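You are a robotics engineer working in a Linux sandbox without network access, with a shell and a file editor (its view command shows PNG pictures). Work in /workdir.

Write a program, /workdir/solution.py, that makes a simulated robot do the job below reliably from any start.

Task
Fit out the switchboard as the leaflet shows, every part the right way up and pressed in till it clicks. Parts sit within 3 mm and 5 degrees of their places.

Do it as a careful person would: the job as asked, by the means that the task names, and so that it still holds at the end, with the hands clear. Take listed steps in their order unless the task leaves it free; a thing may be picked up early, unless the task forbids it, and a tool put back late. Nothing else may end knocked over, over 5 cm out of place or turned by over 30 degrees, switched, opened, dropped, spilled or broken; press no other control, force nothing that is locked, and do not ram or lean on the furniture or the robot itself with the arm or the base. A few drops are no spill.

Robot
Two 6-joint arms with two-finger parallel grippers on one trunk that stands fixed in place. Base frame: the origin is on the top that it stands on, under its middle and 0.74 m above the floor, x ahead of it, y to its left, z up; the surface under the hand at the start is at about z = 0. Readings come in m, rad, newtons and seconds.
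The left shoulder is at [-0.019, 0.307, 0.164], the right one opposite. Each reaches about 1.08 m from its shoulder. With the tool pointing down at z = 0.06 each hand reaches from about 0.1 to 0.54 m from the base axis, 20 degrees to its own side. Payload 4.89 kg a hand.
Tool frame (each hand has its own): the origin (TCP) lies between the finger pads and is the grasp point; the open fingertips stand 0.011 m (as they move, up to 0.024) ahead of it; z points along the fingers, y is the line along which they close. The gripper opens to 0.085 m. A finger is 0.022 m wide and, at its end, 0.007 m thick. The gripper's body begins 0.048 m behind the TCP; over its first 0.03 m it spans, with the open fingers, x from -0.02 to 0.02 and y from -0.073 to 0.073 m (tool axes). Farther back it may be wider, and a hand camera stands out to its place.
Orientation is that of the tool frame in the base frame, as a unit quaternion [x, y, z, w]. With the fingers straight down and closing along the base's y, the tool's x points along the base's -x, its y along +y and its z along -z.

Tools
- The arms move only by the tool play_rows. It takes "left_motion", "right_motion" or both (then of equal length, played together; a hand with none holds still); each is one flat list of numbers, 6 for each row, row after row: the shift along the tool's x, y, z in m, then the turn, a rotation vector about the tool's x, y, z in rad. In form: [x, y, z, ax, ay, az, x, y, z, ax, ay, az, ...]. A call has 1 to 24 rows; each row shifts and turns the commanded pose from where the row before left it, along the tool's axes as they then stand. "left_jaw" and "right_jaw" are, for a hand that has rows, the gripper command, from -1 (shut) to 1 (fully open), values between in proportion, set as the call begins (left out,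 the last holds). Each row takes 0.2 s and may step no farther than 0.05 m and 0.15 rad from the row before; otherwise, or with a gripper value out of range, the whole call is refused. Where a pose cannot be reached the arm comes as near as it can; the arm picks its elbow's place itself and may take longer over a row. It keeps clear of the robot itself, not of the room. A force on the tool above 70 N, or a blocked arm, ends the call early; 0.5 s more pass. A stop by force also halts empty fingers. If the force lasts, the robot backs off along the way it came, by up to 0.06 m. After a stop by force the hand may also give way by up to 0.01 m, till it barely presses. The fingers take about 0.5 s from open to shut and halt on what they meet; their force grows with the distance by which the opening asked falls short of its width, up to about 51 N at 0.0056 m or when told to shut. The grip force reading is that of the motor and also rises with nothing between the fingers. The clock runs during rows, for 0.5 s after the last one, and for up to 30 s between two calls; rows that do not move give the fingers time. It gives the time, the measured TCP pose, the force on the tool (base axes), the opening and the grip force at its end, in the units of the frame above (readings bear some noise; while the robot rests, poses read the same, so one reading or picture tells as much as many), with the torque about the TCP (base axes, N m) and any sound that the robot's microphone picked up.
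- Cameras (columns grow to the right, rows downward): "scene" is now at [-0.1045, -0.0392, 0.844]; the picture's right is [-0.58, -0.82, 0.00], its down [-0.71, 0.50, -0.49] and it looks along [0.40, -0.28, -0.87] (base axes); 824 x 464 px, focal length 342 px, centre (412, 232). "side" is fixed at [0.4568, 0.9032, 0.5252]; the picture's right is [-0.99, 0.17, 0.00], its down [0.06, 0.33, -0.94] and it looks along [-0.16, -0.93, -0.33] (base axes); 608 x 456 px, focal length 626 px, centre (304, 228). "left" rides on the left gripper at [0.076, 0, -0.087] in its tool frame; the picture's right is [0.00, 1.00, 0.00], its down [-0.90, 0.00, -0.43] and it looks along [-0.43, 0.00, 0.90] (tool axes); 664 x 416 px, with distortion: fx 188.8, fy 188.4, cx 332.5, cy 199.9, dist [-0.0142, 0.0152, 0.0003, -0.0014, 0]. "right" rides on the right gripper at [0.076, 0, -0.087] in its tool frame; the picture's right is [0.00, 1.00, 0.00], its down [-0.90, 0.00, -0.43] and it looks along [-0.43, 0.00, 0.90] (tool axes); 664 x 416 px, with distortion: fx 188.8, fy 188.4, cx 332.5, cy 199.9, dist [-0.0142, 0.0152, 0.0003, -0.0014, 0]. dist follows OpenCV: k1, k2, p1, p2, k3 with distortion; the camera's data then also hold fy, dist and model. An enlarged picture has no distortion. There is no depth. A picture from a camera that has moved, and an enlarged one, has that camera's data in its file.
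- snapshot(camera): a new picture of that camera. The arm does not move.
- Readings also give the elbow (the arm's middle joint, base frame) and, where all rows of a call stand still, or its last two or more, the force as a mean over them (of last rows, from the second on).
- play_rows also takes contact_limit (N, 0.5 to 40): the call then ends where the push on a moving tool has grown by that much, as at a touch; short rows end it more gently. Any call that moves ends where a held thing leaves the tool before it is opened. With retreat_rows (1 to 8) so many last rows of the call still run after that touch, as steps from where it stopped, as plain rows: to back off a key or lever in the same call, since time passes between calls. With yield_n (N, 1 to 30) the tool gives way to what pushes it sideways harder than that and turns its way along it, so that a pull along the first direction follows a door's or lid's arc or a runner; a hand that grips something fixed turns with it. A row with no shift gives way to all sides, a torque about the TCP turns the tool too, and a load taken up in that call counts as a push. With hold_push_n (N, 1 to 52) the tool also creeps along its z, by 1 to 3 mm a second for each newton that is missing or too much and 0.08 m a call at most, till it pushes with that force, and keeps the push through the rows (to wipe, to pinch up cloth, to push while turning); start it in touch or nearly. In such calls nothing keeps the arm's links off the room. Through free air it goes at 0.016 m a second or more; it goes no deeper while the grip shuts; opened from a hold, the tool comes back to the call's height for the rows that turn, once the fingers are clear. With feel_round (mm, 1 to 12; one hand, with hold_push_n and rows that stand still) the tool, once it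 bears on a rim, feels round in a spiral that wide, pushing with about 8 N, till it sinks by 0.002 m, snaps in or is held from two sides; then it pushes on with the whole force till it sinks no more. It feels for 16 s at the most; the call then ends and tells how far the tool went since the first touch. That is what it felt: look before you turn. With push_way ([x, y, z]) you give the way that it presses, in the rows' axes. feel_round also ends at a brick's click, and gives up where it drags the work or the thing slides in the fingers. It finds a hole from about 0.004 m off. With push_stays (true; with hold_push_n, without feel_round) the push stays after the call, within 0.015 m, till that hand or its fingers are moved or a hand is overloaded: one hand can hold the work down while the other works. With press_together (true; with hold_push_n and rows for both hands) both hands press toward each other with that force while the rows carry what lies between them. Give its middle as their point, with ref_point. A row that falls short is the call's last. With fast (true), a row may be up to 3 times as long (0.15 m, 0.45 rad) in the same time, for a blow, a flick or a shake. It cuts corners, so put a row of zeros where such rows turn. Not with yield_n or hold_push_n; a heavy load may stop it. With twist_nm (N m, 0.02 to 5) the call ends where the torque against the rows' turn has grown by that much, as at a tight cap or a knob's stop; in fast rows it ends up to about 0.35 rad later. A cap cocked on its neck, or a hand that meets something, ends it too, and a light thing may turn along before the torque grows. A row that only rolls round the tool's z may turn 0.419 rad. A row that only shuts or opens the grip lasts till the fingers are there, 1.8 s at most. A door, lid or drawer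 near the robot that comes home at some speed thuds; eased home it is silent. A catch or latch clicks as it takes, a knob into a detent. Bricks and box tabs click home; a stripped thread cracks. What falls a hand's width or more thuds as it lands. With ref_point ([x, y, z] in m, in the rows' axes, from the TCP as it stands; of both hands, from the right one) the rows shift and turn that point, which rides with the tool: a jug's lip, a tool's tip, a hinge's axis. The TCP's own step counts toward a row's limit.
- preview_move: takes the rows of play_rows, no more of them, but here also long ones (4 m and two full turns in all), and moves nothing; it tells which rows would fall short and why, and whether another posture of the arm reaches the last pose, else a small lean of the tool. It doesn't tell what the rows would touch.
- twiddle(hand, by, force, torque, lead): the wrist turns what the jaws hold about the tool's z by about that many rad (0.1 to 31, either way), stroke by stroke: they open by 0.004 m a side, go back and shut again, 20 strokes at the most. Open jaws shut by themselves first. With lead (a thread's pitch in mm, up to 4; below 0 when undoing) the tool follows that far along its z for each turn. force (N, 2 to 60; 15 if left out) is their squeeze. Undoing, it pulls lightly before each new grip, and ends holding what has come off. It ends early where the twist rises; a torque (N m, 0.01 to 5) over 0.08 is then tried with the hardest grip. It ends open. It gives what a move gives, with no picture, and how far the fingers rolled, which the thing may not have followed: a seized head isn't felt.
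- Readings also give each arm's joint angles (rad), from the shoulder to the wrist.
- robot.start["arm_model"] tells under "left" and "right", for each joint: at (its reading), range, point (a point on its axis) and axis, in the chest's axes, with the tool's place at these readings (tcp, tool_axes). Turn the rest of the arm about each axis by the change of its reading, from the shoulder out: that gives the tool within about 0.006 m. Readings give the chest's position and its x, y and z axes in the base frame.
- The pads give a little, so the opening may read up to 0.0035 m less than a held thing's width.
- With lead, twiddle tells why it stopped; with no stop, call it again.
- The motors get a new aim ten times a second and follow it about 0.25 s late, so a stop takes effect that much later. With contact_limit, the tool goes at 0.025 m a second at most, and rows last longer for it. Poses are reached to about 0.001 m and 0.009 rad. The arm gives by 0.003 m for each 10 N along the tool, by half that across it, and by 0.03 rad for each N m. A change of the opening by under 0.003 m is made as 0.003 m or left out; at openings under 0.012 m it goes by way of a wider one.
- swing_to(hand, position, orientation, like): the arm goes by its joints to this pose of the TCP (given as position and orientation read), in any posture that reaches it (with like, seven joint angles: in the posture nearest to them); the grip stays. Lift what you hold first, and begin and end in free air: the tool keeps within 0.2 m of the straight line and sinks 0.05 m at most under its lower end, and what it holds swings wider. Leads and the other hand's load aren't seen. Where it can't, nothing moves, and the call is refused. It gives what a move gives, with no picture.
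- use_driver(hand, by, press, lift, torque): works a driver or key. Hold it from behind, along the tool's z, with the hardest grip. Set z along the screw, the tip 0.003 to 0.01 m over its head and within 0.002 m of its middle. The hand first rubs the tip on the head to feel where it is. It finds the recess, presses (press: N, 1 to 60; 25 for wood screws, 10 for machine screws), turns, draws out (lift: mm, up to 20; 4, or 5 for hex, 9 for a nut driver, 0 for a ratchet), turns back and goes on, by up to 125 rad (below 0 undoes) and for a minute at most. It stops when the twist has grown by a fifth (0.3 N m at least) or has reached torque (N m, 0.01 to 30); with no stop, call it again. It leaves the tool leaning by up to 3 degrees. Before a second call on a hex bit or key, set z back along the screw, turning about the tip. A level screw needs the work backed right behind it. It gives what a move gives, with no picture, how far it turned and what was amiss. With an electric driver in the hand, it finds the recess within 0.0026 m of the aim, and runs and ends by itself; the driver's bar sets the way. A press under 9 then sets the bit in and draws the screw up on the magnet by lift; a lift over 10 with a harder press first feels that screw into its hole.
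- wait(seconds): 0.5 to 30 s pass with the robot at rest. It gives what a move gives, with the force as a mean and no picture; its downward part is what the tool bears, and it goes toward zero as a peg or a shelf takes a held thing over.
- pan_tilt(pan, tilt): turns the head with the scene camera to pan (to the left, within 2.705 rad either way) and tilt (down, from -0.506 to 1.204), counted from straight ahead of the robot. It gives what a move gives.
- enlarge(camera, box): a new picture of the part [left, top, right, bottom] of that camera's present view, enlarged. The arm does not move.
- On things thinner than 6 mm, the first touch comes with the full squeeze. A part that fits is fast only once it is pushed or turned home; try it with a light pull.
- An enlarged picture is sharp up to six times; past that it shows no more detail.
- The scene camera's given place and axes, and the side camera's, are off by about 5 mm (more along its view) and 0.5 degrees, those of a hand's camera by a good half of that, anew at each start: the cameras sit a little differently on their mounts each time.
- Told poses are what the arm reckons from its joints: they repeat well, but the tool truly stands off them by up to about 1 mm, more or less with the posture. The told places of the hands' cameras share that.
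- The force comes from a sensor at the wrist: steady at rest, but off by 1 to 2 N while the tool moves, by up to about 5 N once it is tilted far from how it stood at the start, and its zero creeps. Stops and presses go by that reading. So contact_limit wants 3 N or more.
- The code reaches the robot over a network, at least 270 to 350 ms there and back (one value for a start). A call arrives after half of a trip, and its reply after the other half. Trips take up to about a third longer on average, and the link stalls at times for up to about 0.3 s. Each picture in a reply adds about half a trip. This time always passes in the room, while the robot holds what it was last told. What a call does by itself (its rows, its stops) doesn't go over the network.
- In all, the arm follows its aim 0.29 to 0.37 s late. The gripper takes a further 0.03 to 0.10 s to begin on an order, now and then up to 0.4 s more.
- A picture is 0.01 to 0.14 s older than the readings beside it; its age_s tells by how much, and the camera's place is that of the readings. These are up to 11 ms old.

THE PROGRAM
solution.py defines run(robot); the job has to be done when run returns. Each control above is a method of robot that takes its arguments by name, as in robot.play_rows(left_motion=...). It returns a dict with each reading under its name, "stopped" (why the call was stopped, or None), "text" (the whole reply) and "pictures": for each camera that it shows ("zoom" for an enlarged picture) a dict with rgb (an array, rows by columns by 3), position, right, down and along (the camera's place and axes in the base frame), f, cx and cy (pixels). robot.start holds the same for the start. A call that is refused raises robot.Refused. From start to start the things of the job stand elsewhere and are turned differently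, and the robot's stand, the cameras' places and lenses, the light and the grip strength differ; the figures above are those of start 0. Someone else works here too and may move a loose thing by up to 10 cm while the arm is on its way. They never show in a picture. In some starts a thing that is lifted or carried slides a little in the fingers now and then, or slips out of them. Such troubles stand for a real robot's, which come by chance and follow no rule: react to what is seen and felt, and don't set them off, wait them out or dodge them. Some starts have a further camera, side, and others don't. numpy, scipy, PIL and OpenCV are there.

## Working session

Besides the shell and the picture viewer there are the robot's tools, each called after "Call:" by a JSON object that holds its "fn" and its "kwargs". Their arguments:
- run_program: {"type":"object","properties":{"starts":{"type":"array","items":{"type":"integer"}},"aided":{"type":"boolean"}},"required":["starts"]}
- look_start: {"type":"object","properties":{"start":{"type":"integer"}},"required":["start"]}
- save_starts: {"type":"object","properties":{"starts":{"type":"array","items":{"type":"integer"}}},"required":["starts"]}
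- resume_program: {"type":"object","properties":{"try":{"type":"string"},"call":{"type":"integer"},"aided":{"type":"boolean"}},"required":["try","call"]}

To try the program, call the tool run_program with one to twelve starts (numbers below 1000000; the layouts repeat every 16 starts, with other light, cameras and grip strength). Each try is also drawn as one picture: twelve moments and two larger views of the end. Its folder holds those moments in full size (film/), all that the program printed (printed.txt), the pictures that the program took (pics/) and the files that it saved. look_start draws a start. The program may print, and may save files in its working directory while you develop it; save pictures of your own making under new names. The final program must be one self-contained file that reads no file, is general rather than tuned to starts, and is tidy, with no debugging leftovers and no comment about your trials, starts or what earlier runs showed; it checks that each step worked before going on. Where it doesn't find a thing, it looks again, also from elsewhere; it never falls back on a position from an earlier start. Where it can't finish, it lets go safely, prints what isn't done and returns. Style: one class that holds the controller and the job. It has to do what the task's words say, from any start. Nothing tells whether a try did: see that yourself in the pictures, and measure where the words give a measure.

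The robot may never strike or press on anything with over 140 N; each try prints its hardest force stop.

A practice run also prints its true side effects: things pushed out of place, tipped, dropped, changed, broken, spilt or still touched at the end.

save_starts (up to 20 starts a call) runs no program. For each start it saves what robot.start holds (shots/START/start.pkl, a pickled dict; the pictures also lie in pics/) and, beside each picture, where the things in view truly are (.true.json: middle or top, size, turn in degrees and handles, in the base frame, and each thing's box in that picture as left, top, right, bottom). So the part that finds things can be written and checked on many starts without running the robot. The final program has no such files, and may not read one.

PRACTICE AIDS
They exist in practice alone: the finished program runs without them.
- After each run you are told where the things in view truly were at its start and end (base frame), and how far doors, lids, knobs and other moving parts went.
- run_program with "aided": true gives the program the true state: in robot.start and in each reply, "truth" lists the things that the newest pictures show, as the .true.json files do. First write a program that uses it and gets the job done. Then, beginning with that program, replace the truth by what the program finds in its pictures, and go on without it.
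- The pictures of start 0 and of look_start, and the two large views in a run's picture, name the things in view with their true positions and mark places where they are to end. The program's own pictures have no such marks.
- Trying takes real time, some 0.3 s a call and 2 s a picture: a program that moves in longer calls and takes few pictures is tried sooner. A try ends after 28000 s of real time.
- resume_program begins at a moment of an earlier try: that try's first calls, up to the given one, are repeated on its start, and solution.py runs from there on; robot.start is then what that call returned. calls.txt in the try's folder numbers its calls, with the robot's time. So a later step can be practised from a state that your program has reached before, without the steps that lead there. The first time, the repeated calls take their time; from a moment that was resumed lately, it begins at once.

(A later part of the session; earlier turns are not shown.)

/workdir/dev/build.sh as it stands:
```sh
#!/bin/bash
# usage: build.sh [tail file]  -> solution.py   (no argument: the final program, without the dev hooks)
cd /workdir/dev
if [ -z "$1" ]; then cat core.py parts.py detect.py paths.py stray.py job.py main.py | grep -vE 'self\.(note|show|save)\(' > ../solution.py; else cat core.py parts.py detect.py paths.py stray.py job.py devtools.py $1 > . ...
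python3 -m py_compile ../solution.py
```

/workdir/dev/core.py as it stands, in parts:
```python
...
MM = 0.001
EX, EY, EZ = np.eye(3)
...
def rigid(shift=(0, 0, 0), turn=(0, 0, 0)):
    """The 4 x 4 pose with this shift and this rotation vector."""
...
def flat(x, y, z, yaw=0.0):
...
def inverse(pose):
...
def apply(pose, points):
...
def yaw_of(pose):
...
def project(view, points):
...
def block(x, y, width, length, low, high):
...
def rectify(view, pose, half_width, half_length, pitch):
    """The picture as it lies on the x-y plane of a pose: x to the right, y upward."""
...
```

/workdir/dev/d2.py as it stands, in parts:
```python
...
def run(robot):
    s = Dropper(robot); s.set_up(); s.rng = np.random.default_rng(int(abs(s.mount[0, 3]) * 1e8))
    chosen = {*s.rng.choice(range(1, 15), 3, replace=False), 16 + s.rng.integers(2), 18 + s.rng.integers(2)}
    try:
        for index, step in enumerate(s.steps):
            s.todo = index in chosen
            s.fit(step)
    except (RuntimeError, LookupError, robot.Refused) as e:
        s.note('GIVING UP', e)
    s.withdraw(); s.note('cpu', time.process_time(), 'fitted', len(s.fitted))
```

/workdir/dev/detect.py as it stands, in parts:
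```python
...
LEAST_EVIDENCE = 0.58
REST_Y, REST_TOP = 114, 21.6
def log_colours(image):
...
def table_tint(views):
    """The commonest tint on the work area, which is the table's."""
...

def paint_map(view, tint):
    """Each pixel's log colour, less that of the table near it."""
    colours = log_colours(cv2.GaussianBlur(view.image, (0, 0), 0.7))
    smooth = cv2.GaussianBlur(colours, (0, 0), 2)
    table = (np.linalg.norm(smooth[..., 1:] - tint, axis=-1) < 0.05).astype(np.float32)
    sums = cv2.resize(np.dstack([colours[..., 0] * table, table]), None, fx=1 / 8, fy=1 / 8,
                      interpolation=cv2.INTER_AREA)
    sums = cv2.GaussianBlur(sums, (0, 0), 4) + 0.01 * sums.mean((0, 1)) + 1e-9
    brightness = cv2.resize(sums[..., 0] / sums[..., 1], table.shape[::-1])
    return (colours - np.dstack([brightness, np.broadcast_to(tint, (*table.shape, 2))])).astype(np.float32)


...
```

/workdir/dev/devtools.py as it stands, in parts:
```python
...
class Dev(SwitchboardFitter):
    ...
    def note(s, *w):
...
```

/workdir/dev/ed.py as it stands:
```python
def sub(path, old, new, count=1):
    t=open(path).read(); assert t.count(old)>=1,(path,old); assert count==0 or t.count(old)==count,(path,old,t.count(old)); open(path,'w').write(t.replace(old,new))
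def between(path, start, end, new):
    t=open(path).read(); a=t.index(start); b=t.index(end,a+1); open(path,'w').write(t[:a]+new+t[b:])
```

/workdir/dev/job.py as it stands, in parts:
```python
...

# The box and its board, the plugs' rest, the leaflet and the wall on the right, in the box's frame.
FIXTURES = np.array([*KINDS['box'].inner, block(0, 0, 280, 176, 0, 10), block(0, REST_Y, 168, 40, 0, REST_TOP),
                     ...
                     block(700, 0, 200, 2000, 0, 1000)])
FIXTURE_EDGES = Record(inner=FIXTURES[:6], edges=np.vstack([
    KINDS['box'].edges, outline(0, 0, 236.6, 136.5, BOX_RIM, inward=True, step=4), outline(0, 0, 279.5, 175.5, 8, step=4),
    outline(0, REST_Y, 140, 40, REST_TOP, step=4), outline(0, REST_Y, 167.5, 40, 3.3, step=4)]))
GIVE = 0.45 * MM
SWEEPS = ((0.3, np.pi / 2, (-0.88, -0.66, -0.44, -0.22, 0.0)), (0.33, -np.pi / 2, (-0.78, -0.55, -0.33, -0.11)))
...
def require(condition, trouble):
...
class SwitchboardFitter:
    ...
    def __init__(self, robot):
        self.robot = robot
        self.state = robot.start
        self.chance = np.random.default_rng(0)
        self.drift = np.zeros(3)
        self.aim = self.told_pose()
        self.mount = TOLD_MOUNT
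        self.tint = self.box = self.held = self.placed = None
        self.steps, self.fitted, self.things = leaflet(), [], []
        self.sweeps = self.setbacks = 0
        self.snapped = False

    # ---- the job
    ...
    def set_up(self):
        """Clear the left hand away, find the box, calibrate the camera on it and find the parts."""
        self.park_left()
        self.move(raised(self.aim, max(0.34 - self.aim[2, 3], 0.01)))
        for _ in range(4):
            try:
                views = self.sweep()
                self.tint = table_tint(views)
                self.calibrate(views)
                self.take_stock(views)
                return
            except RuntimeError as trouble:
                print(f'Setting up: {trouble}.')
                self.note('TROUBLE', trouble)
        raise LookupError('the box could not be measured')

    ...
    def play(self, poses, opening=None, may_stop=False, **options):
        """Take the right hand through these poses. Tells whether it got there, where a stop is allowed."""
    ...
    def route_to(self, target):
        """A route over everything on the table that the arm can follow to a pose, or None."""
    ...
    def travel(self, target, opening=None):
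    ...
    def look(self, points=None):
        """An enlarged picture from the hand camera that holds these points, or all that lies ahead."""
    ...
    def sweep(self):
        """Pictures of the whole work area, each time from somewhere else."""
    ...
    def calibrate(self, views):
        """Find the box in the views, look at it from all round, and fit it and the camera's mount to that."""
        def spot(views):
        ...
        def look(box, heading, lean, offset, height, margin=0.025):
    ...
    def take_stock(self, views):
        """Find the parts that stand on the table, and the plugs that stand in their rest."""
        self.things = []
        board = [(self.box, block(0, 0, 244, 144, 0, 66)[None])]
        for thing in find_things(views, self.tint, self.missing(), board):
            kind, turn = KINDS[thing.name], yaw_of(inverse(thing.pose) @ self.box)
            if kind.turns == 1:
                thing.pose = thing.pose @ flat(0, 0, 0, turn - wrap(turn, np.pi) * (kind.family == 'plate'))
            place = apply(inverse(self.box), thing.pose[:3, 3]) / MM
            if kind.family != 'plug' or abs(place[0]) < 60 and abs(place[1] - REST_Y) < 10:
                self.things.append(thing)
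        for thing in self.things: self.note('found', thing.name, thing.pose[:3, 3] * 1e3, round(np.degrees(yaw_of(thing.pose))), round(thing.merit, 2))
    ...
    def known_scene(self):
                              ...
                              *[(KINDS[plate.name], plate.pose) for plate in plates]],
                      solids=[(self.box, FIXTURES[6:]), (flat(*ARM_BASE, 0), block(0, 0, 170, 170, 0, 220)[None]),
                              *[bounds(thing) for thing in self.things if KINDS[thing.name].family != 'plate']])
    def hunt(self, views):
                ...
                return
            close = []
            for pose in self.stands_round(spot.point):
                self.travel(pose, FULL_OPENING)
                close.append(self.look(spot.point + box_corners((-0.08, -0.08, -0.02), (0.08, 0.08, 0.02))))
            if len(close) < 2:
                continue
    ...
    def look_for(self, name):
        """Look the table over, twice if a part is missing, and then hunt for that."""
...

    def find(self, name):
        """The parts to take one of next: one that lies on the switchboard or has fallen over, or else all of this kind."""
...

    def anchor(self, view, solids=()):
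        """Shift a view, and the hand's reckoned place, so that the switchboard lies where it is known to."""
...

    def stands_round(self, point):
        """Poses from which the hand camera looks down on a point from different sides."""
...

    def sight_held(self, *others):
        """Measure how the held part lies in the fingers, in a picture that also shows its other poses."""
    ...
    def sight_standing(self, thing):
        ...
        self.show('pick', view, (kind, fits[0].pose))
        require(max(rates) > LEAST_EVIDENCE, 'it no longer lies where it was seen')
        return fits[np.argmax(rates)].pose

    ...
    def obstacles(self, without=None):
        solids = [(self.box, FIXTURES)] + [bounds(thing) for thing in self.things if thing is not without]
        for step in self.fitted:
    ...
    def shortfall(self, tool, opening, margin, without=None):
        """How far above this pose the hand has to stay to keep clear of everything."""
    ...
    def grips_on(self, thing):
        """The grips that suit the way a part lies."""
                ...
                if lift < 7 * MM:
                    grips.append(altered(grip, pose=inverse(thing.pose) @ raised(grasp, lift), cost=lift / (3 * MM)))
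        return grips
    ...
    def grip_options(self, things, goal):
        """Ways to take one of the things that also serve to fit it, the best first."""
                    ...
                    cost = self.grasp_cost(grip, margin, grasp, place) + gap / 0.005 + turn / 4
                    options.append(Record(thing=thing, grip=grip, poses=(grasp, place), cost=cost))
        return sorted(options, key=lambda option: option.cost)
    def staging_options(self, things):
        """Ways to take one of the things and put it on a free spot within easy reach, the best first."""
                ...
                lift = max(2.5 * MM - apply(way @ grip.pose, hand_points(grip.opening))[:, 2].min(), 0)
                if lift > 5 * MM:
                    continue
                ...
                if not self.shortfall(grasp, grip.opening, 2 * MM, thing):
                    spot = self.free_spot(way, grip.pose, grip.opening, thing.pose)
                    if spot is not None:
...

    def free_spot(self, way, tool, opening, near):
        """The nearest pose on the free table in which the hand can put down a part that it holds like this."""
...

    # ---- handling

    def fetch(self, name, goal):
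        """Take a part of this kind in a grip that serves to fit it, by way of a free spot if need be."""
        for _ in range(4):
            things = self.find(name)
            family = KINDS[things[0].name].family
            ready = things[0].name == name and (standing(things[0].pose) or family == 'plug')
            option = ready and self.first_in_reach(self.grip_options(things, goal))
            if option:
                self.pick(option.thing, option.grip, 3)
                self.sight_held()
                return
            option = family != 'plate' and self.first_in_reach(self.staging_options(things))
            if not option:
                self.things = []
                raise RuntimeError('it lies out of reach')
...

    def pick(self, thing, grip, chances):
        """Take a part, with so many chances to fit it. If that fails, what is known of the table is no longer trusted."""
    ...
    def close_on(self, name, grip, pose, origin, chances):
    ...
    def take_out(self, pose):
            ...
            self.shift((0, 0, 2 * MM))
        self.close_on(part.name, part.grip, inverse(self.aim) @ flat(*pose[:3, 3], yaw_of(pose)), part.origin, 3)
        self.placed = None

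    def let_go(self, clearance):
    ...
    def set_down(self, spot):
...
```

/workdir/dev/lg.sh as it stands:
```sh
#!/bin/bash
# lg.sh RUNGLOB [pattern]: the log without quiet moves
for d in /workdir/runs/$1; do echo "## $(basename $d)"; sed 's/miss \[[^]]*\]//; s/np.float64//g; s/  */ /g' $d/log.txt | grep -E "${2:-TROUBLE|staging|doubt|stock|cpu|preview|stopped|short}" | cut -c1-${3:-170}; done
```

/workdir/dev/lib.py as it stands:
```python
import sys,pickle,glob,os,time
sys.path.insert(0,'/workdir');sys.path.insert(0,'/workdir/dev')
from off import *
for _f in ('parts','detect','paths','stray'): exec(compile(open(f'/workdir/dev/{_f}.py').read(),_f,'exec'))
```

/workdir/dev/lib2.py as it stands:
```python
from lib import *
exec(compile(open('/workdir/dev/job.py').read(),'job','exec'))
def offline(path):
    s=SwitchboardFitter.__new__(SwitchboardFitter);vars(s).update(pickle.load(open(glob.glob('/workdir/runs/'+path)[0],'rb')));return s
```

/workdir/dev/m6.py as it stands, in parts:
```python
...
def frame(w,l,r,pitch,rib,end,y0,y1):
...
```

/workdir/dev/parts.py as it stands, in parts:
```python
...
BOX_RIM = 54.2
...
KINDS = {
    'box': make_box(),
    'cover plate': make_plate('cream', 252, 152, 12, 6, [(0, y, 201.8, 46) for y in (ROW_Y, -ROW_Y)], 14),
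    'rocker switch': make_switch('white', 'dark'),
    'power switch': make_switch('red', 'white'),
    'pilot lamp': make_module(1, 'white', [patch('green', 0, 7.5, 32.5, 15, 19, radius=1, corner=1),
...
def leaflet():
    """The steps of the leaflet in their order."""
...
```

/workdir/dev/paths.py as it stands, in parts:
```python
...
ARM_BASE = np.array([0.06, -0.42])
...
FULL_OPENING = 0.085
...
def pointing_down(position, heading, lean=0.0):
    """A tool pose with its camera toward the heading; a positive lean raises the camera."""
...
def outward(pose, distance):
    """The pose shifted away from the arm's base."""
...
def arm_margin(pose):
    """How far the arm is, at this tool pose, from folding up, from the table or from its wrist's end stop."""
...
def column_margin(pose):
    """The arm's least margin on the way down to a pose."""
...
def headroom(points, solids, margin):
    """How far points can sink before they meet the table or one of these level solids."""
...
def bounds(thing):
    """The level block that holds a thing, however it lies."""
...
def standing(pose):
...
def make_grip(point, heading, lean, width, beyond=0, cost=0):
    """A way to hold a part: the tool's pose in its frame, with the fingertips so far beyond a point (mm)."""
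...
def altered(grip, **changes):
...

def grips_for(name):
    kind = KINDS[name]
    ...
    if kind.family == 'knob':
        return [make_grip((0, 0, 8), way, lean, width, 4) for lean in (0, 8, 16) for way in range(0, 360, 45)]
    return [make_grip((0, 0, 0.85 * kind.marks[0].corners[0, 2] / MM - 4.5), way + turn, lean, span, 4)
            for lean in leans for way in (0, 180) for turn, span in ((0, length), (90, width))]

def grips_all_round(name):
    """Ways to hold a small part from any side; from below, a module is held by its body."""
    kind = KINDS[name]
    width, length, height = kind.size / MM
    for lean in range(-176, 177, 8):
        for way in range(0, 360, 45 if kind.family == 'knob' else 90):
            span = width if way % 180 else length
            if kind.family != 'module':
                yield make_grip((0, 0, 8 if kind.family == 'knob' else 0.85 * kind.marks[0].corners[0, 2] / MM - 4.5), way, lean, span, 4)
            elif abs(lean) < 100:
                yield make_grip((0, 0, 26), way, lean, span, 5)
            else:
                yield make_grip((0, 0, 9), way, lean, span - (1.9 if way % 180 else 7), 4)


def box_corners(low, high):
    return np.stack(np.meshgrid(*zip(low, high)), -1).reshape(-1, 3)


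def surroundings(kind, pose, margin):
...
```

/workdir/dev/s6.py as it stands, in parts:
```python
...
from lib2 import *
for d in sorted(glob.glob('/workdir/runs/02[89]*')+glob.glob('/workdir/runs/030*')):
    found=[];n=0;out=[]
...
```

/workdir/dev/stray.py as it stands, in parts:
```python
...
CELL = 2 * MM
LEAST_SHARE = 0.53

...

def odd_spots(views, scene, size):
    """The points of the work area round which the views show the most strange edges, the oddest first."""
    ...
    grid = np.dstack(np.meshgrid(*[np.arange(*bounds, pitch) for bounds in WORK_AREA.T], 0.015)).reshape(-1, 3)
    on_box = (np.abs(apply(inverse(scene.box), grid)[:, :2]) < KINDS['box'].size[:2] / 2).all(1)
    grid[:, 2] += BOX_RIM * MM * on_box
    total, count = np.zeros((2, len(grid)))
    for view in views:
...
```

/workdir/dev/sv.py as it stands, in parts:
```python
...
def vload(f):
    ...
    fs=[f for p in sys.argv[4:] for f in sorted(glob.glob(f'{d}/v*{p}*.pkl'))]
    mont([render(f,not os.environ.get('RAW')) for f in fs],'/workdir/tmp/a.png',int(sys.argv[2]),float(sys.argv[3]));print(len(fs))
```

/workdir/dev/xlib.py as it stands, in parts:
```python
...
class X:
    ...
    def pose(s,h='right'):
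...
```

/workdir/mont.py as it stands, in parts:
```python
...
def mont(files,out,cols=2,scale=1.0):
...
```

```bash
cd /workdir/dev; cat > s9.py <<'E'
from lib2 import *
from sv import vload
deg=lambda T:round(np.degrees(np.arccos(-T[2,2]))*np.sign(T[2,0]+1e-9))
def case(run,hunt,calls,name):
    s=offline(f'{run}/state_hunt{hunt:04d}.pkl');s.setbacks=0;th=[]
    for c in calls:
        th.append(Record(name=name,pose=vload(sorted(glob.glob(f'/workdir/runs/{run}/v{c:04d}*odd.pkl'))[0])[1][0][1]))
    s.things+=th;return s,th
def why(s,t):
    print('thing',t.pose[:3,3]*1e3,t.pose[:3,2]);g=s.grips_on(t);print(' grips',[(x.label[:2],deg(t.pose@x.pose),round(column_margin(t.pose@x.pose)*1e3)) for x in g][:40])
    t0=time.time();o=list(islice(s.staging_options([t]),25));print(' options',len(o),'%.0fs'%(time.time()-t0),[(x.grip.label[:2]+x.grip.label[4:],deg(x.poses[0]),deg(x.poses[1]),round(column_margin(x.poses[0])*1e3),(x.spot[:3,3]*1e3).round().tolist(),round(x.spot[2,2])) for x in o[:3]])
if __name__=='__main__':
    s,th=case('031_start14',738,(760,769),'rocker switch')
    for t in th: why(s,t)
    h=[int(f[-8:-4]) for f in sorted(glob.glob('/workdir/runs/031_start10/state_hunt*'))];s,th=case('031_start10',max(x for x in h if x<886),(886,),'rocker switch');why(s,th[0])
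E
python3 s9.py; ./lg.sh '031_start7' 'odd|stock|TROUBLE' 150 | awk -F'[][ ]' '$2>728 && $2<900' | cut -c1-140
```

```text
thing [ 382.99 -184.87    9.98] [ 0.03 -1.    0.05]
 grips [((180, -112), -25, 163), ((180, -104), -17, 163), ((180, -96), -9, 153), ((180, -88), -1, 133), ((180, -80), 7, 114), ((0, 80), -7, 114), ((0, 88), 1, 133), ((0, 96), 9, 153), ((0, 104), 17, 163), ((0, 112), 25, 163)]
 options 0 3s []
thing [ 276.97 -181.14    8.89] [-0.63 -0.77  0.11]
 grips [((0, -128), -44, 24), ((0, -120), -36, 32), ((0, -112), -28, 41), ((0, -104), -20, 51), ((0, -96), -12, 65), ((0, -88), -4, 64), ((0, -80), 4, 24), ((0, -72), 12, -18), ((0, -64), 20, -61), ((0, -56), 28, -102), ((0, -48), 36, -101), ((0, -40), 44, -73), ((0, -32), 52, -84), ((180, 40), -44, -89), ((180, 48), -36, -101), ((180, 56), -28, -102), ((180, 64), -20, -61), ((180, 72), -12, -18), ((180, 80), -4, 24), ((180, 88), 4, 64), ((180, 96), 12, 103), ((180, 104), 20, 158), ((180, 112), 28, 175), ((180, 120), 36, 168), ((180, 128), 44, 157), ((180, 136), 52, 140), ((180, 144), 60, 118), ((180, 152), 68, 92)]
 options 0 4s []
thing [ 200.19 -562.69    9.87] [-1.    0.06  0.04]
 grips [((180, -88), 0, -39), ((180, -80), 8, -74), ((180, -72), 16, -119), ((180, -64), 24, -136), ((180, -56), 32, -148), ((180, -48), 40, -150), ((180, -40), 48, -147), ((180, -32), 56, -155), ((180, -24), 64, -146), ((0, 40), -48, -147), ((0, 48), -40, -150), ((0, 56), -32, -148), ((0, 64), -24, -136), ((0, 72), -16, -119), ((0, 80), -8, -74), ((0, 88), 0, -39)]
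 options 0 1s []
[730 1301] TROUBLE dropped on purpose
[745 1318] stock 10 []
[745 1318] TROUBLE it lies out of reach
[763 1349] stock 9 ['rocker switch']
[775 1371] stock 9 ['rocker switch']
[792 1407] TROUBLE the hand fell short
[852 1495] stock 8 ['rocker switch']
[864 1517] stock 8 ['rocker switch']
[879 1550] odd [ 0. 5. 15.] 0.35 rocker switch [ 2.47 36.53 51.46] [ 0.01 -0.91 -0.42] 0.43 68
[888 1571] odd [ 345. -580. 15.] 0.35 rocker switch [ 350.81 -563.85 23.08] [-0.04 -0.16 -0.99] 0.53 94
[888 1571] TROUBLE it lies out of reach
```

```bash
cd /workdir/dev; python3 - <<'E'
from ed import *
sub('detect.py','''def paint_map(view, tint):
    """Each pixel's log colour, less that of the table near it."""
    colours = log_colours(cv2.GaussianBlur(view.image, (0, 0), 0.7))
    smooth = cv2.GaussianBlur(colours, (0, 0), 2)
    table = (np.linalg.norm(smooth[..., 1:] - tint, axis=-1) < 0.05).astype(np.float32)
''','''def table_mask(view, tint, tolerance):
    tints = cv2.GaussianBlur(log_colours(view.image), (0, 0), 2.1)[..., 1:]
    return (np.linalg.norm(tints - tint, axis=-1) < tolerance).astype(np.float32)


def find_leaflet(views, tint):
    """A staircase of blocks round the leaflet, which leans back from the line where it begins to hide the table."""
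    xs, ys = np.arange(0.4, 0.57, 0.004), np.arange(-0.85, 0.05, 0.004)
    ground = np.dstack([*np.meshgrid(xs, ys), np.zeros((len(ys), len(xs)))])
    bare = sum(cv2.remap(table_mask(view, tint, 0.08), project(view, ground).astype(np.float32), None, cv2.INTER_LINEAR)
               for view in views)
    hiding = cv2.medianBlur((bare < 0.5).astype(np.uint8), 5)
    depth = np.cumprod(hiding[:, ::-1], 1).sum(1)
    rows = np.nonzero(depth > 3)[0]
    rows = max(np.split(rows, np.nonzero(np.diff(rows) > 3)[0] + 1), key=len)
    if len(rows) < 40:
        return []
    slope, _, x, y = cv2.fitLine(np.c_[xs[-depth[rows]], ys[rows]] / MM, cv2.DIST_L1, 0, 0.01, 0.01)[:, 0]
    middle, length = ys[rows].mean(), np.ptp(ys[rows]) / MM + 20
    pose = flat(x * MM + slope * np.sign(_) * (middle - y * MM), middle, 0, -np.arcsin(slope * np.sign(_)))
    return [(pose, np.array([block(145 + 0.55 * low, 0, 300, length, low, 1.6 * low + 40) for low in (0, 40, 100, 170)]))]


def paint_map(view, tint):
    """Each pixel's log colour, less that of the table near it."""
    colours, table = log_colours(cv2.GaussianBlur(view.image, (0, 0), 0.7)), table_mask(view, tint, 0.05)
''')
E
cat > l1.py <<'E'
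from lib2 import *
from sv import vload
ims=[];seen=set()
for d in sorted(glob.glob('/workdir/runs/02[89]*')+glob.glob('/workdir/runs/03*')):
    views=[vload(f)[0] for f in sorted(glob.glob(d+'/v*sweep.pkl'))[:5]];tint=table_tint(views);L=find_leaflet(views,tint);lay=int(d.split('start')[1])%16
    if not L: print(d[-11:],'none');continue
    P,B=L[0];print(lay,(P[:2,3]*1e3).round(),round(np.degrees(yaw_of(P))),round(B[0,4]*2e3),end=' | ')
    if lay in seen: continue
    seen.add(lay);F=flat(0.48,-0.4,0,-np.pi/2);im=np.zeros((100,400,3),np.uint8)
    for v in views:
        r=rectify(v,F,0.5,0.125,0.0025);c=int((0.1-v.tool[1,3]+0.05)/0.0025);a=max(c-44,0) if v is not views[-1] and v.tool[1,3]<-0.05 else 0
        im[:,max(c-44,0):max(c+44,0)]=np.clip((r[:100,:400]/np.percentile(v.raw,99.5))**0.75*255,0,255)[:,max(c-44,0):max(c+44,0)]
    e=apply(inverse(F)@P,[(B[0,0],B[0,1],0),(B[0,0],B[0,4],0)])[:,:2]*(1,-1)/0.0025+(200,50)
    cv2.line(im,*[tuple(x) for x in e.astype(int).tolist()],(255,0,255),1);cv2.putText(im,str(lay),(4,14),0,.5,(255,255,0));ims.append(im)
mont(ims,'/workdir/tmp/a.png',4,0.95)
E
python3 l1.py
```

```text
1 [ 493. -328.] -10 440 | 7 [ 489. -360.] 2 440 | 8 [ 464. -574.] -8 444 | 9 [ 463. -496.] -6 440 | 10 [ 470. -430.] -8 444 | 11 [ 481. -370.] 12 444 | 12 [ 503. -430.] -4 444 | 13 [ 449. -454.] 1 452 | 14 [ 475. -370.] -8 436 | 15 [ 495. -470.] 8 444 | 3 [ 478. -432.] 12 456 | 5 [ 491. -416.] 5 448 | 3 [ 480. -430.] 12 452 | 1 [ 490. -328.] -10 440 | 4 [ 458. -418.] 5 452 | 6 [ 452. -466.] 1 436 | 8 [ 465. -574.] -8 444 | 9 [ 463. -498.] -6 436 | 11 [ 477. -368.] 12 448 | 13 [ 450. -460.] 1 448 | 0 [ 492. -456.] 0 448 | 2 [ 489. -368.] 1 440 | 4 [ 458. -418.] 5 452 | 9 [ 464. -498.] -6 436 | 0 [ 492. -456.] 0 448 | 1 [ 491. -324.] -10 440 | 10 [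 471. -432.] -8 448 | 14 [ 482. -374.] -8 436 | 5 [ 491. -416.] 5 448 | 7 [ 491. -368.] 2 432 | 
```

View /workdir/tmp/a.png

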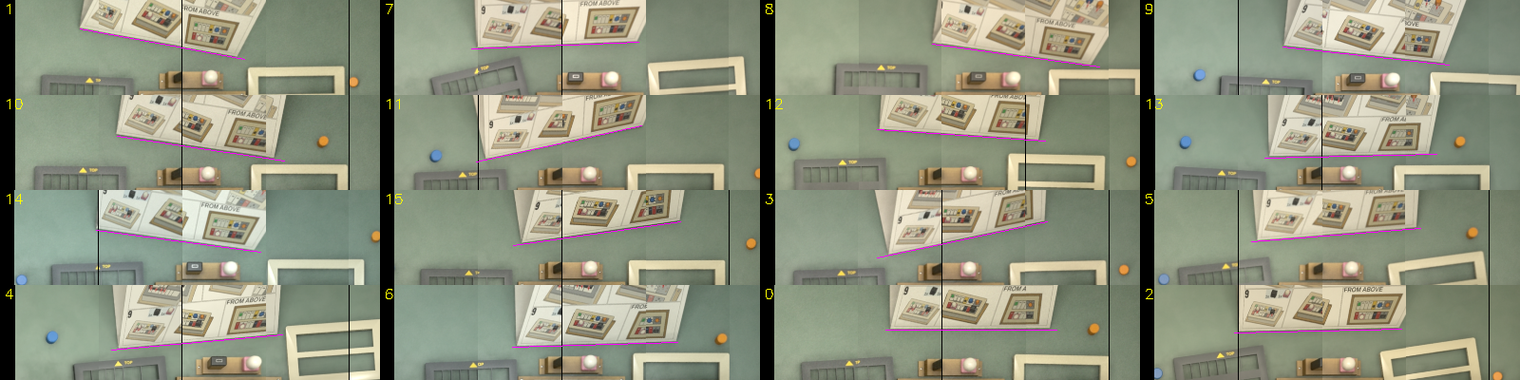

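```bash
cd /workdir/dev; python3 - <<'E'
from ed import *
between('detect.py','    slope, _, x, y = cv2.fitLine','    return [(pose, np.array([block(145','''    dx, dy, x, y = cv2.fitLine(np.c_[xs[-depth[rows]], ys[rows]], cv2.DIST_L1, 0, 1e-5, 1e-3)[:, 0]
    middle, length = ys[rows].mean(), np.ptp(ys[rows]) / MM + 20
    pose = flat(x + dx / dy * (middle - y), middle, 0, -np.arctan(dx / dy))
''')
sub('stray.py','LEAST_SHARE = 0.53','LEAST_SHARE = 0.57')
between('job.py','# The box and its board','FIXTURE_EDGES','''# The box, its board and the plugs' rest, in the box's frame.
FIXTURES = np.array([*KINDS['box'].inner, block(0, 0, 280, 176, 0, 10), block(0, REST_Y, 168, 40, 0, REST_TOP)])
''')
sub('job.py','inner=FIXTURES[:6]','inner=FIXTURES')
sub('job.py','GIVE = 0.45','''RIGHT_WALL = np.eye(4), block(300, -1120, 2000, 200, 0, 1000)[None]
ROBOT_FEET = np.eye(4), np.array([block(*ARM_BASE / MM, 170, 170, 0, 220), block(-20, 0, 150, 110, 0, 110)])
GIVE = 0.45''')
sub('job.py','''        self.steps, self.fitted, self.things = leaflet(), [], []
''','''        self.steps, self.fitted, self.things, self.doubted, self.furniture = leaflet(), [], [], [], []
''')
sub('job.py','''                self.calibrate(views)
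''','''                self.calibrate(views)
                self.furniture = [RIGHT_WALL, *find_leaflet(views, self.tint)]
''')
sub('job.py','''        self.snapped = False
        for self.setbacks''','''        self.snapped, self.doubted = False, []
        for self.setbacks''')
sub('job.py','''            if kind.family != 'plug' or abs(place[0]) < 60 and abs(place[1] - REST_Y) < 10:
''','''            doubts = sum(np.linalg.norm((other.pose - thing.pose)[:2, 3]) < 0.015 for other in self.doubted)
            if kind.family == 'plate' or doubts < 2 and (kind.family != 'plug' or abs(place[1] - REST_Y) < 10):
''')
sub('job.py','''solids=[(self.box, FIXTURES[6:]), (flat(*ARM_BASE, 0), block(0, 0, 170, 170, 0, 220)[None]),''','''solids=[ROBOT_FEET, *self.furniture,''')
sub('job.py','''solids = [(self.box, FIXTURES)] + [bounds(thing) for thing in self.things if thing is not without]''','''solids = [(self.box, FIXTURES), *self.furniture] + [bounds(thing) for thing in self.things if thing is not without]''')
sub('job.py','''            close = []
            for pose in self.stands_round(spot.point):
                self.travel(pose, FULL_OPENING)
                close.append(self.look(spot.point + box_corners((-0.08, -0.08, -0.02), (0.08, 0.08, 0.02))))
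''','''            close = list(islice(self.views_round(spot.point), 3))
''')
between('job.py','    def stands_round','    def sight_held','''    def views_round(self, point):
        """Pictures that look down on a point from different sides."""
        for heading, lean in ((90, 0), (180, 25), (270, 0), (135, 45), (225, 45), (180, 5)):
            pose = pointing_down((0, 0, 0), np.radians(heading), np.radians(lean))
            camera = pose @ self.mount
            pose[:3, 3] = point - camera[:3, 3] - 0.33 * camera[:3, 2]
            while arm_margin(pose) < 0.04 and np.linalg.norm(pose[:2, 3] - ARM_BASE) < 0.45:
                pose = outward(pose, 0.01)
            way = not self.shortfall(pose, FULL_OPENING, 0.02) and self.route_to(pose)
            if way:
                self.play(way, FULL_OPENING)
                yield self.look(point + box_corners((-0.08, -0.08, -0.02), (0.08, 0.08, 0.02)))

''')
between('job.py','    def find(self','    def anchor','''    def choices(self, name):
        """Groups of parts to take one of next: what lies on the switchboard, then this kind fallen over, then standing."""
        if all(thing.name != name for thing in self.things):
            self.look_for(name)
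        groups = [[thing] for thing in self.things if on_switchboard(self.box, thing.pose[:3, 3])]
        groups += [[thing] for thing in self.things if thing.name == name and not standing(thing.pose)]
        groups += [[thing for thing in self.things if thing.name == name and standing(thing.pose)]]
        return [group for group in groups if group]

''')
sub('stray.py','''    on_box = (np.abs(apply(inverse(scene.box), grid)[:, :2]) < KINDS['box'].size[:2] / 2).all(1)
    grid[:, 2] += BOX_RIM * MM * on_box
''','''    grid[:, 2] += BOX_RIM * MM * on_switchboard(scene.box, grid)
''')
sub('stray.py','''def odd_spots''','''def on_switchboard(box, points):
    return (np.abs(apply(inverse(box), points)[..., :2]) < KINDS['box'].size[:2] / 2).all(-1)


def odd_spots''')
sub('job.py','''options.append(Record(thing=thing, grip=grip, poses=(grasp, place), cost=cost))''','''options.append(Record(thing=thing, grip=grip, spot=None, poses=(grasp, place), cost=cost))''')
sub('job.py','''self.free_spot(way, grip.pose, grip.opening, thing.pose)''','''self.free_spot(way, grip.pose, grip.opening, thing.pose, thing)''')
between('job.py','    def free_spot','    # ---- handling','''    def free_spot(self, way, tool, opening, near, without=None):
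        """The nearest pose on the free table in which the hand can put down a part that it holds like this."""
        solids = self.obstacles(without)
        spots = sorted(FREE_SPOTS, key=lambda spot: np.linalg.norm(spot - near[:2, 3]))
        spots = [spot for spot in spots if headroom(np.array([(*spot, 0)]), solids, 0.055) > -MM][:16]
        yaws = yaw_of(self.box) + np.radians([0, 45, -45, 90, -90, 135, -135, 180])
        for yaw, spot in product(yaws if standing(way) else self.chance.permutation(yaws), spots):
            pose = flat(*spot, 0, yaw) @ way
            if column_margin(pose @ tool) > 0.015 and not self.shortfall(pose @ tool, opening, 2 * MM, without):
                return pose
        return None

    def plan(self, name, goal):
        """The best way, of those that the arm can follow, to take a part for fitting it or else for shifting it."""
        for things in self.choices(name):
            family, lists = KINDS[things[0].name].family, []
            if things[0].name == name and (standing(things[0].pose) or family == 'plug'):
                lists.append(self.grip_options(things, goal))
            if family != 'plate':
                lists.append(self.staging_options(things))
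            for options in lists:
                for option in islice(options, 25):
                    if all(self.route_to(outward(pose, -4 * MM)) for pose in option.poses):
                        return option
        self.doubted += [thing for thing in self.things if thing.name == name]
        self.things = []
        raise RuntimeError('it lies out of reach')

''')
sub('job.py','GIVE = 0.45','''FREE_SPOTS = np.array(list(product((0.3, 0.34, 0.38), np.arange(-0.85, 0.06, 0.05))))
GIVE = 0.45''')
between('job.py','    def fetch','    def pick','''    def fetch(self, name, goal):
        """Take a part of this kind in a grip that serves to fit it, by way of a free spot if need be."""
        for _ in range(5):
            option = self.plan(name, goal)
            if option.spot is None:
                self.pick(option.thing, option.grip, 3)
                self.sight_held()
                return
            self.note('staging', option.spot[:3, 3] * 1e3, option.spot[:3, 2])
            self.pick(option.thing, option.grip, 0)
            self.set_down(option.spot)
        raise RuntimeError('no grip serves to fit it')

''')
sub('job.py','''        require(max(rates) > LEAST_EVIDENCE, 'it no longer lies where it was seen')
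''','''        if max(rates) < LEAST_EVIDENCE:
            self.doubted.append(thing)
            raise RuntimeError('it no longer lies where it was seen')
''')
sub('job.py','''        self.close_on(part.name, part.grip, inverse(self.aim) @ flat(*pose[:3, 3], yaw_of(pose)), part.origin, 3)
        self.placed = None
''','''        known, self.things, self.placed = self.things, [], None
        self.close_on(part.name, part.grip, inverse(self.aim) @ flat(*pose[:3, 3], yaw_of(pose)), part.origin, 3)
        self.things = known
''')
between('paths.py','def grips_all_round','def box_corners','''def grips_all_round(name):
    """Ways to hold a small part from any side; a module from below by its body, or else from face to back."""
    kind = KINDS[name]
    width, length, height = kind.size / MM
    for lean in range(-176, 177, 8):
        for way in range(0, 360, 45 if kind.family == 'knob' else 90):
            span = width if way % 180 else length
            if kind.family != 'module':
                yield make_grip(grip_point(kind), way, lean, span, 4)
            elif abs(lean) < 100:
                yield make_grip((0, 0, 26), way, lean, span, 5)
            else:
                yield make_grip((0, 0, 9), way, lean, span - (1.9 if way % 180 else 7), 4)
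        for side in (1, -1) * (kind.family == 'module'):
            grip, turn = make_grip((0, 0, 0), 0, lean, height, 4, 2), rigid(kind.size * EZ / 2, side * np.pi / 2 * EX)
            yield altered(grip, pose=turn @ grip.pose, point=turn[:3, 3], across=EZ)


''')
sub('paths.py','''def grips_for(name):''','''def grip_point(kind):
    """Where a knob or a plug is held (mm): the one by its middle, the other near the top of its case."""
    return 0, 0, 8 if kind.family == 'knob' else 0.85 * kind.marks[0].corners[0, 2] / MM - 4.5


def grips_for(name):''')
sub('paths.py','make_grip((0, 0, 8), way, lean, width, 4) for lean in (0, 8, 16)','make_grip(grip_point(kind), way, lean, width, 4) for lean in (0, 8, 16)')
sub('paths.py','make_grip((0, 0, 0.85 * kind.marks[0].corners[0, 2] / MM - 4.5), way + turn','make_grip(grip_point(kind), way + turn')
sub('job.py',"cost=lift / (3 * MM)))","cost=grip.cost + lift / (3 * MM)))")
E
cat >> lib2.py <<'E'
_offline=offline
def offline(path):
    from sv import vload
    s=_offline(path);s.doubted=[]
    if not hasattr(s,'furniture'):
        d=os.path.dirname(glob.glob('/workdir/runs/'+path)[0]);s.furniture=[RIGHT_WALL,*find_leaflet([vload(f)[0] for f in sorted(glob.glob(d+'/v*sweep.pkl'))[:5]],s.tint)]
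    return s
E
python3 s9.py | grep -v '^ grips' | cut -c1-330;  python3 p10.py | cut -c1-150
```

```text
thing [ 382.99 -184.87    9.98] [ 0.03 -1.    0.05]
 options 25 10s [((0, 48, 0, 0), -39, 48, 66, [380.0, -200.0, 0.0], 1), ((0, 56, 0, 0), -31, 56, 72, [380.0, -200.0, 0.0], 1), ((180, -40, 0, 0), 47, -40, 65, [380.0, -200.0, 0.0], 1)]
thing [ 276.97 -181.14    8.89] [-0.63 -0.77  0.11]
 options 25 6s [((180, 80, 0, 0), -4, 80, 22, [300.0, -100.0, 0.0], 1), ((180, 88, 0, 0), 4, -2, 64, [300.0, -183.0, 11.0], 0), ((0, -88, 0, 0), -4, 2, 64, [312.0, -212.0, 11.0], 0)]
thing [ 200.19 -562.69    9.87] [-1.    0.06  0.04]
 options 25 4s [((0, 120, 0, 0), 30, 30, 24, [352.0, -112.0, 11.0], 0), ((0, 112, 12, 0), 22, 22, 15, [392.0, -212.0, 11.0], 0), ((0, 128, 0, 0), 38, 38, 44, [392.0, -112.0, 11.0], 0)]
7 11s 11:rocker stage(180, 48, 3, 0, 0, 0) m17; 12:chargi stage(0, 16, 3, 0, 0, 0) m38
5 10s 10:rocker stage(180, 32, 3, 0, 0, 0) m29; 11:rocker stage(90, -24, 0, 0, 0, -20) m21
14 9s 19:night  n1
10 8s 
1 8s 
0 9s 
9 12s 9:white  stage(180, 0, 0, 0, 0, 0) m172; 12:chargi stage(0, 24, 3, 0, 0, 0) m25; 14:grey s stage(180, -16, 0, 0, 0, 0) m134; 17:orange n1; 19:ni
4 10s 12:chargi stage(0, 32, 3, 0, 0, 0) m25
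2 10s 1:pilot  stage(180, 40, 3, 0, 0, 0) m13
11 9s 1:pilot  n1; 11:rocker stage(180, 16, 3, 0, 0, 0) m22
8 14s 9:white  stage(180, 0, 0, 0, 0, 0) m172; 11:rocker stage(0, 40, 3, 0, 0, 0) m17; 12:chargi stage(0, 16, 3, 0, 0, 0) m28; 17:orange knob NONE
6 9s 11:rocker stage(270, 24, 0, 0, 0, -10) m23; 19:night  n1
3 10s 11:rocker stage(0, 40, 3, 0, -24, 20) m17
15 9s 
13 9s 1:pilot  stage(180, 40, 3, 0, 0, 10) m18; 19:night  n1
12 9s 
```

```bash
cd /workdir/dev; python3 - <<'E'
from ed import *
sub('job.py','''RIGHT_WALL = np.eye(4), block(300, -1120, 2000, 200, 0, 1000)[None]
''','''RIGHT_WALL = block(700, 0, 200, 2000, 0, 1000)[None]
''')
sub('job.py','[RIGHT_WALL, *find','[(self.box, RIGHT_WALL), *find')
sub('lib2.py','[RIGHT_WALL,*','[(s.box,RIGHT_WALL),*')
sub('job.py','''                if lift > 5 * MM:''','''                if lift > 5 * MM or (way @ grip.pose)[2, 2] > -0.3:''')
sub('job.py',"# The box, its board and the plugs' rest, in the box's frame.","# The box, its board and the plugs' rest, and the wall on the right, in the box's frame.")
E
python3 p10.py | cut -c1-150 | grep -E 'NONE|^[89] '; sed -i 's/rng.choice(range(1, 15), 3, replace=False), 16/rng.choice(range(1, 15), 2, replace=False), 16/' d2.py; ./build.sh d2.py
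```

```text
9 10s 12:chargi stage(0, 24, 3, 0, 0, 0) m25; 19:night  n1
8 11s 11:rocker stage(0, 40, 3, 0, 0, 0) m17; 12:chargi stage(0, 16, 3, 0, 0, 0) m28
```

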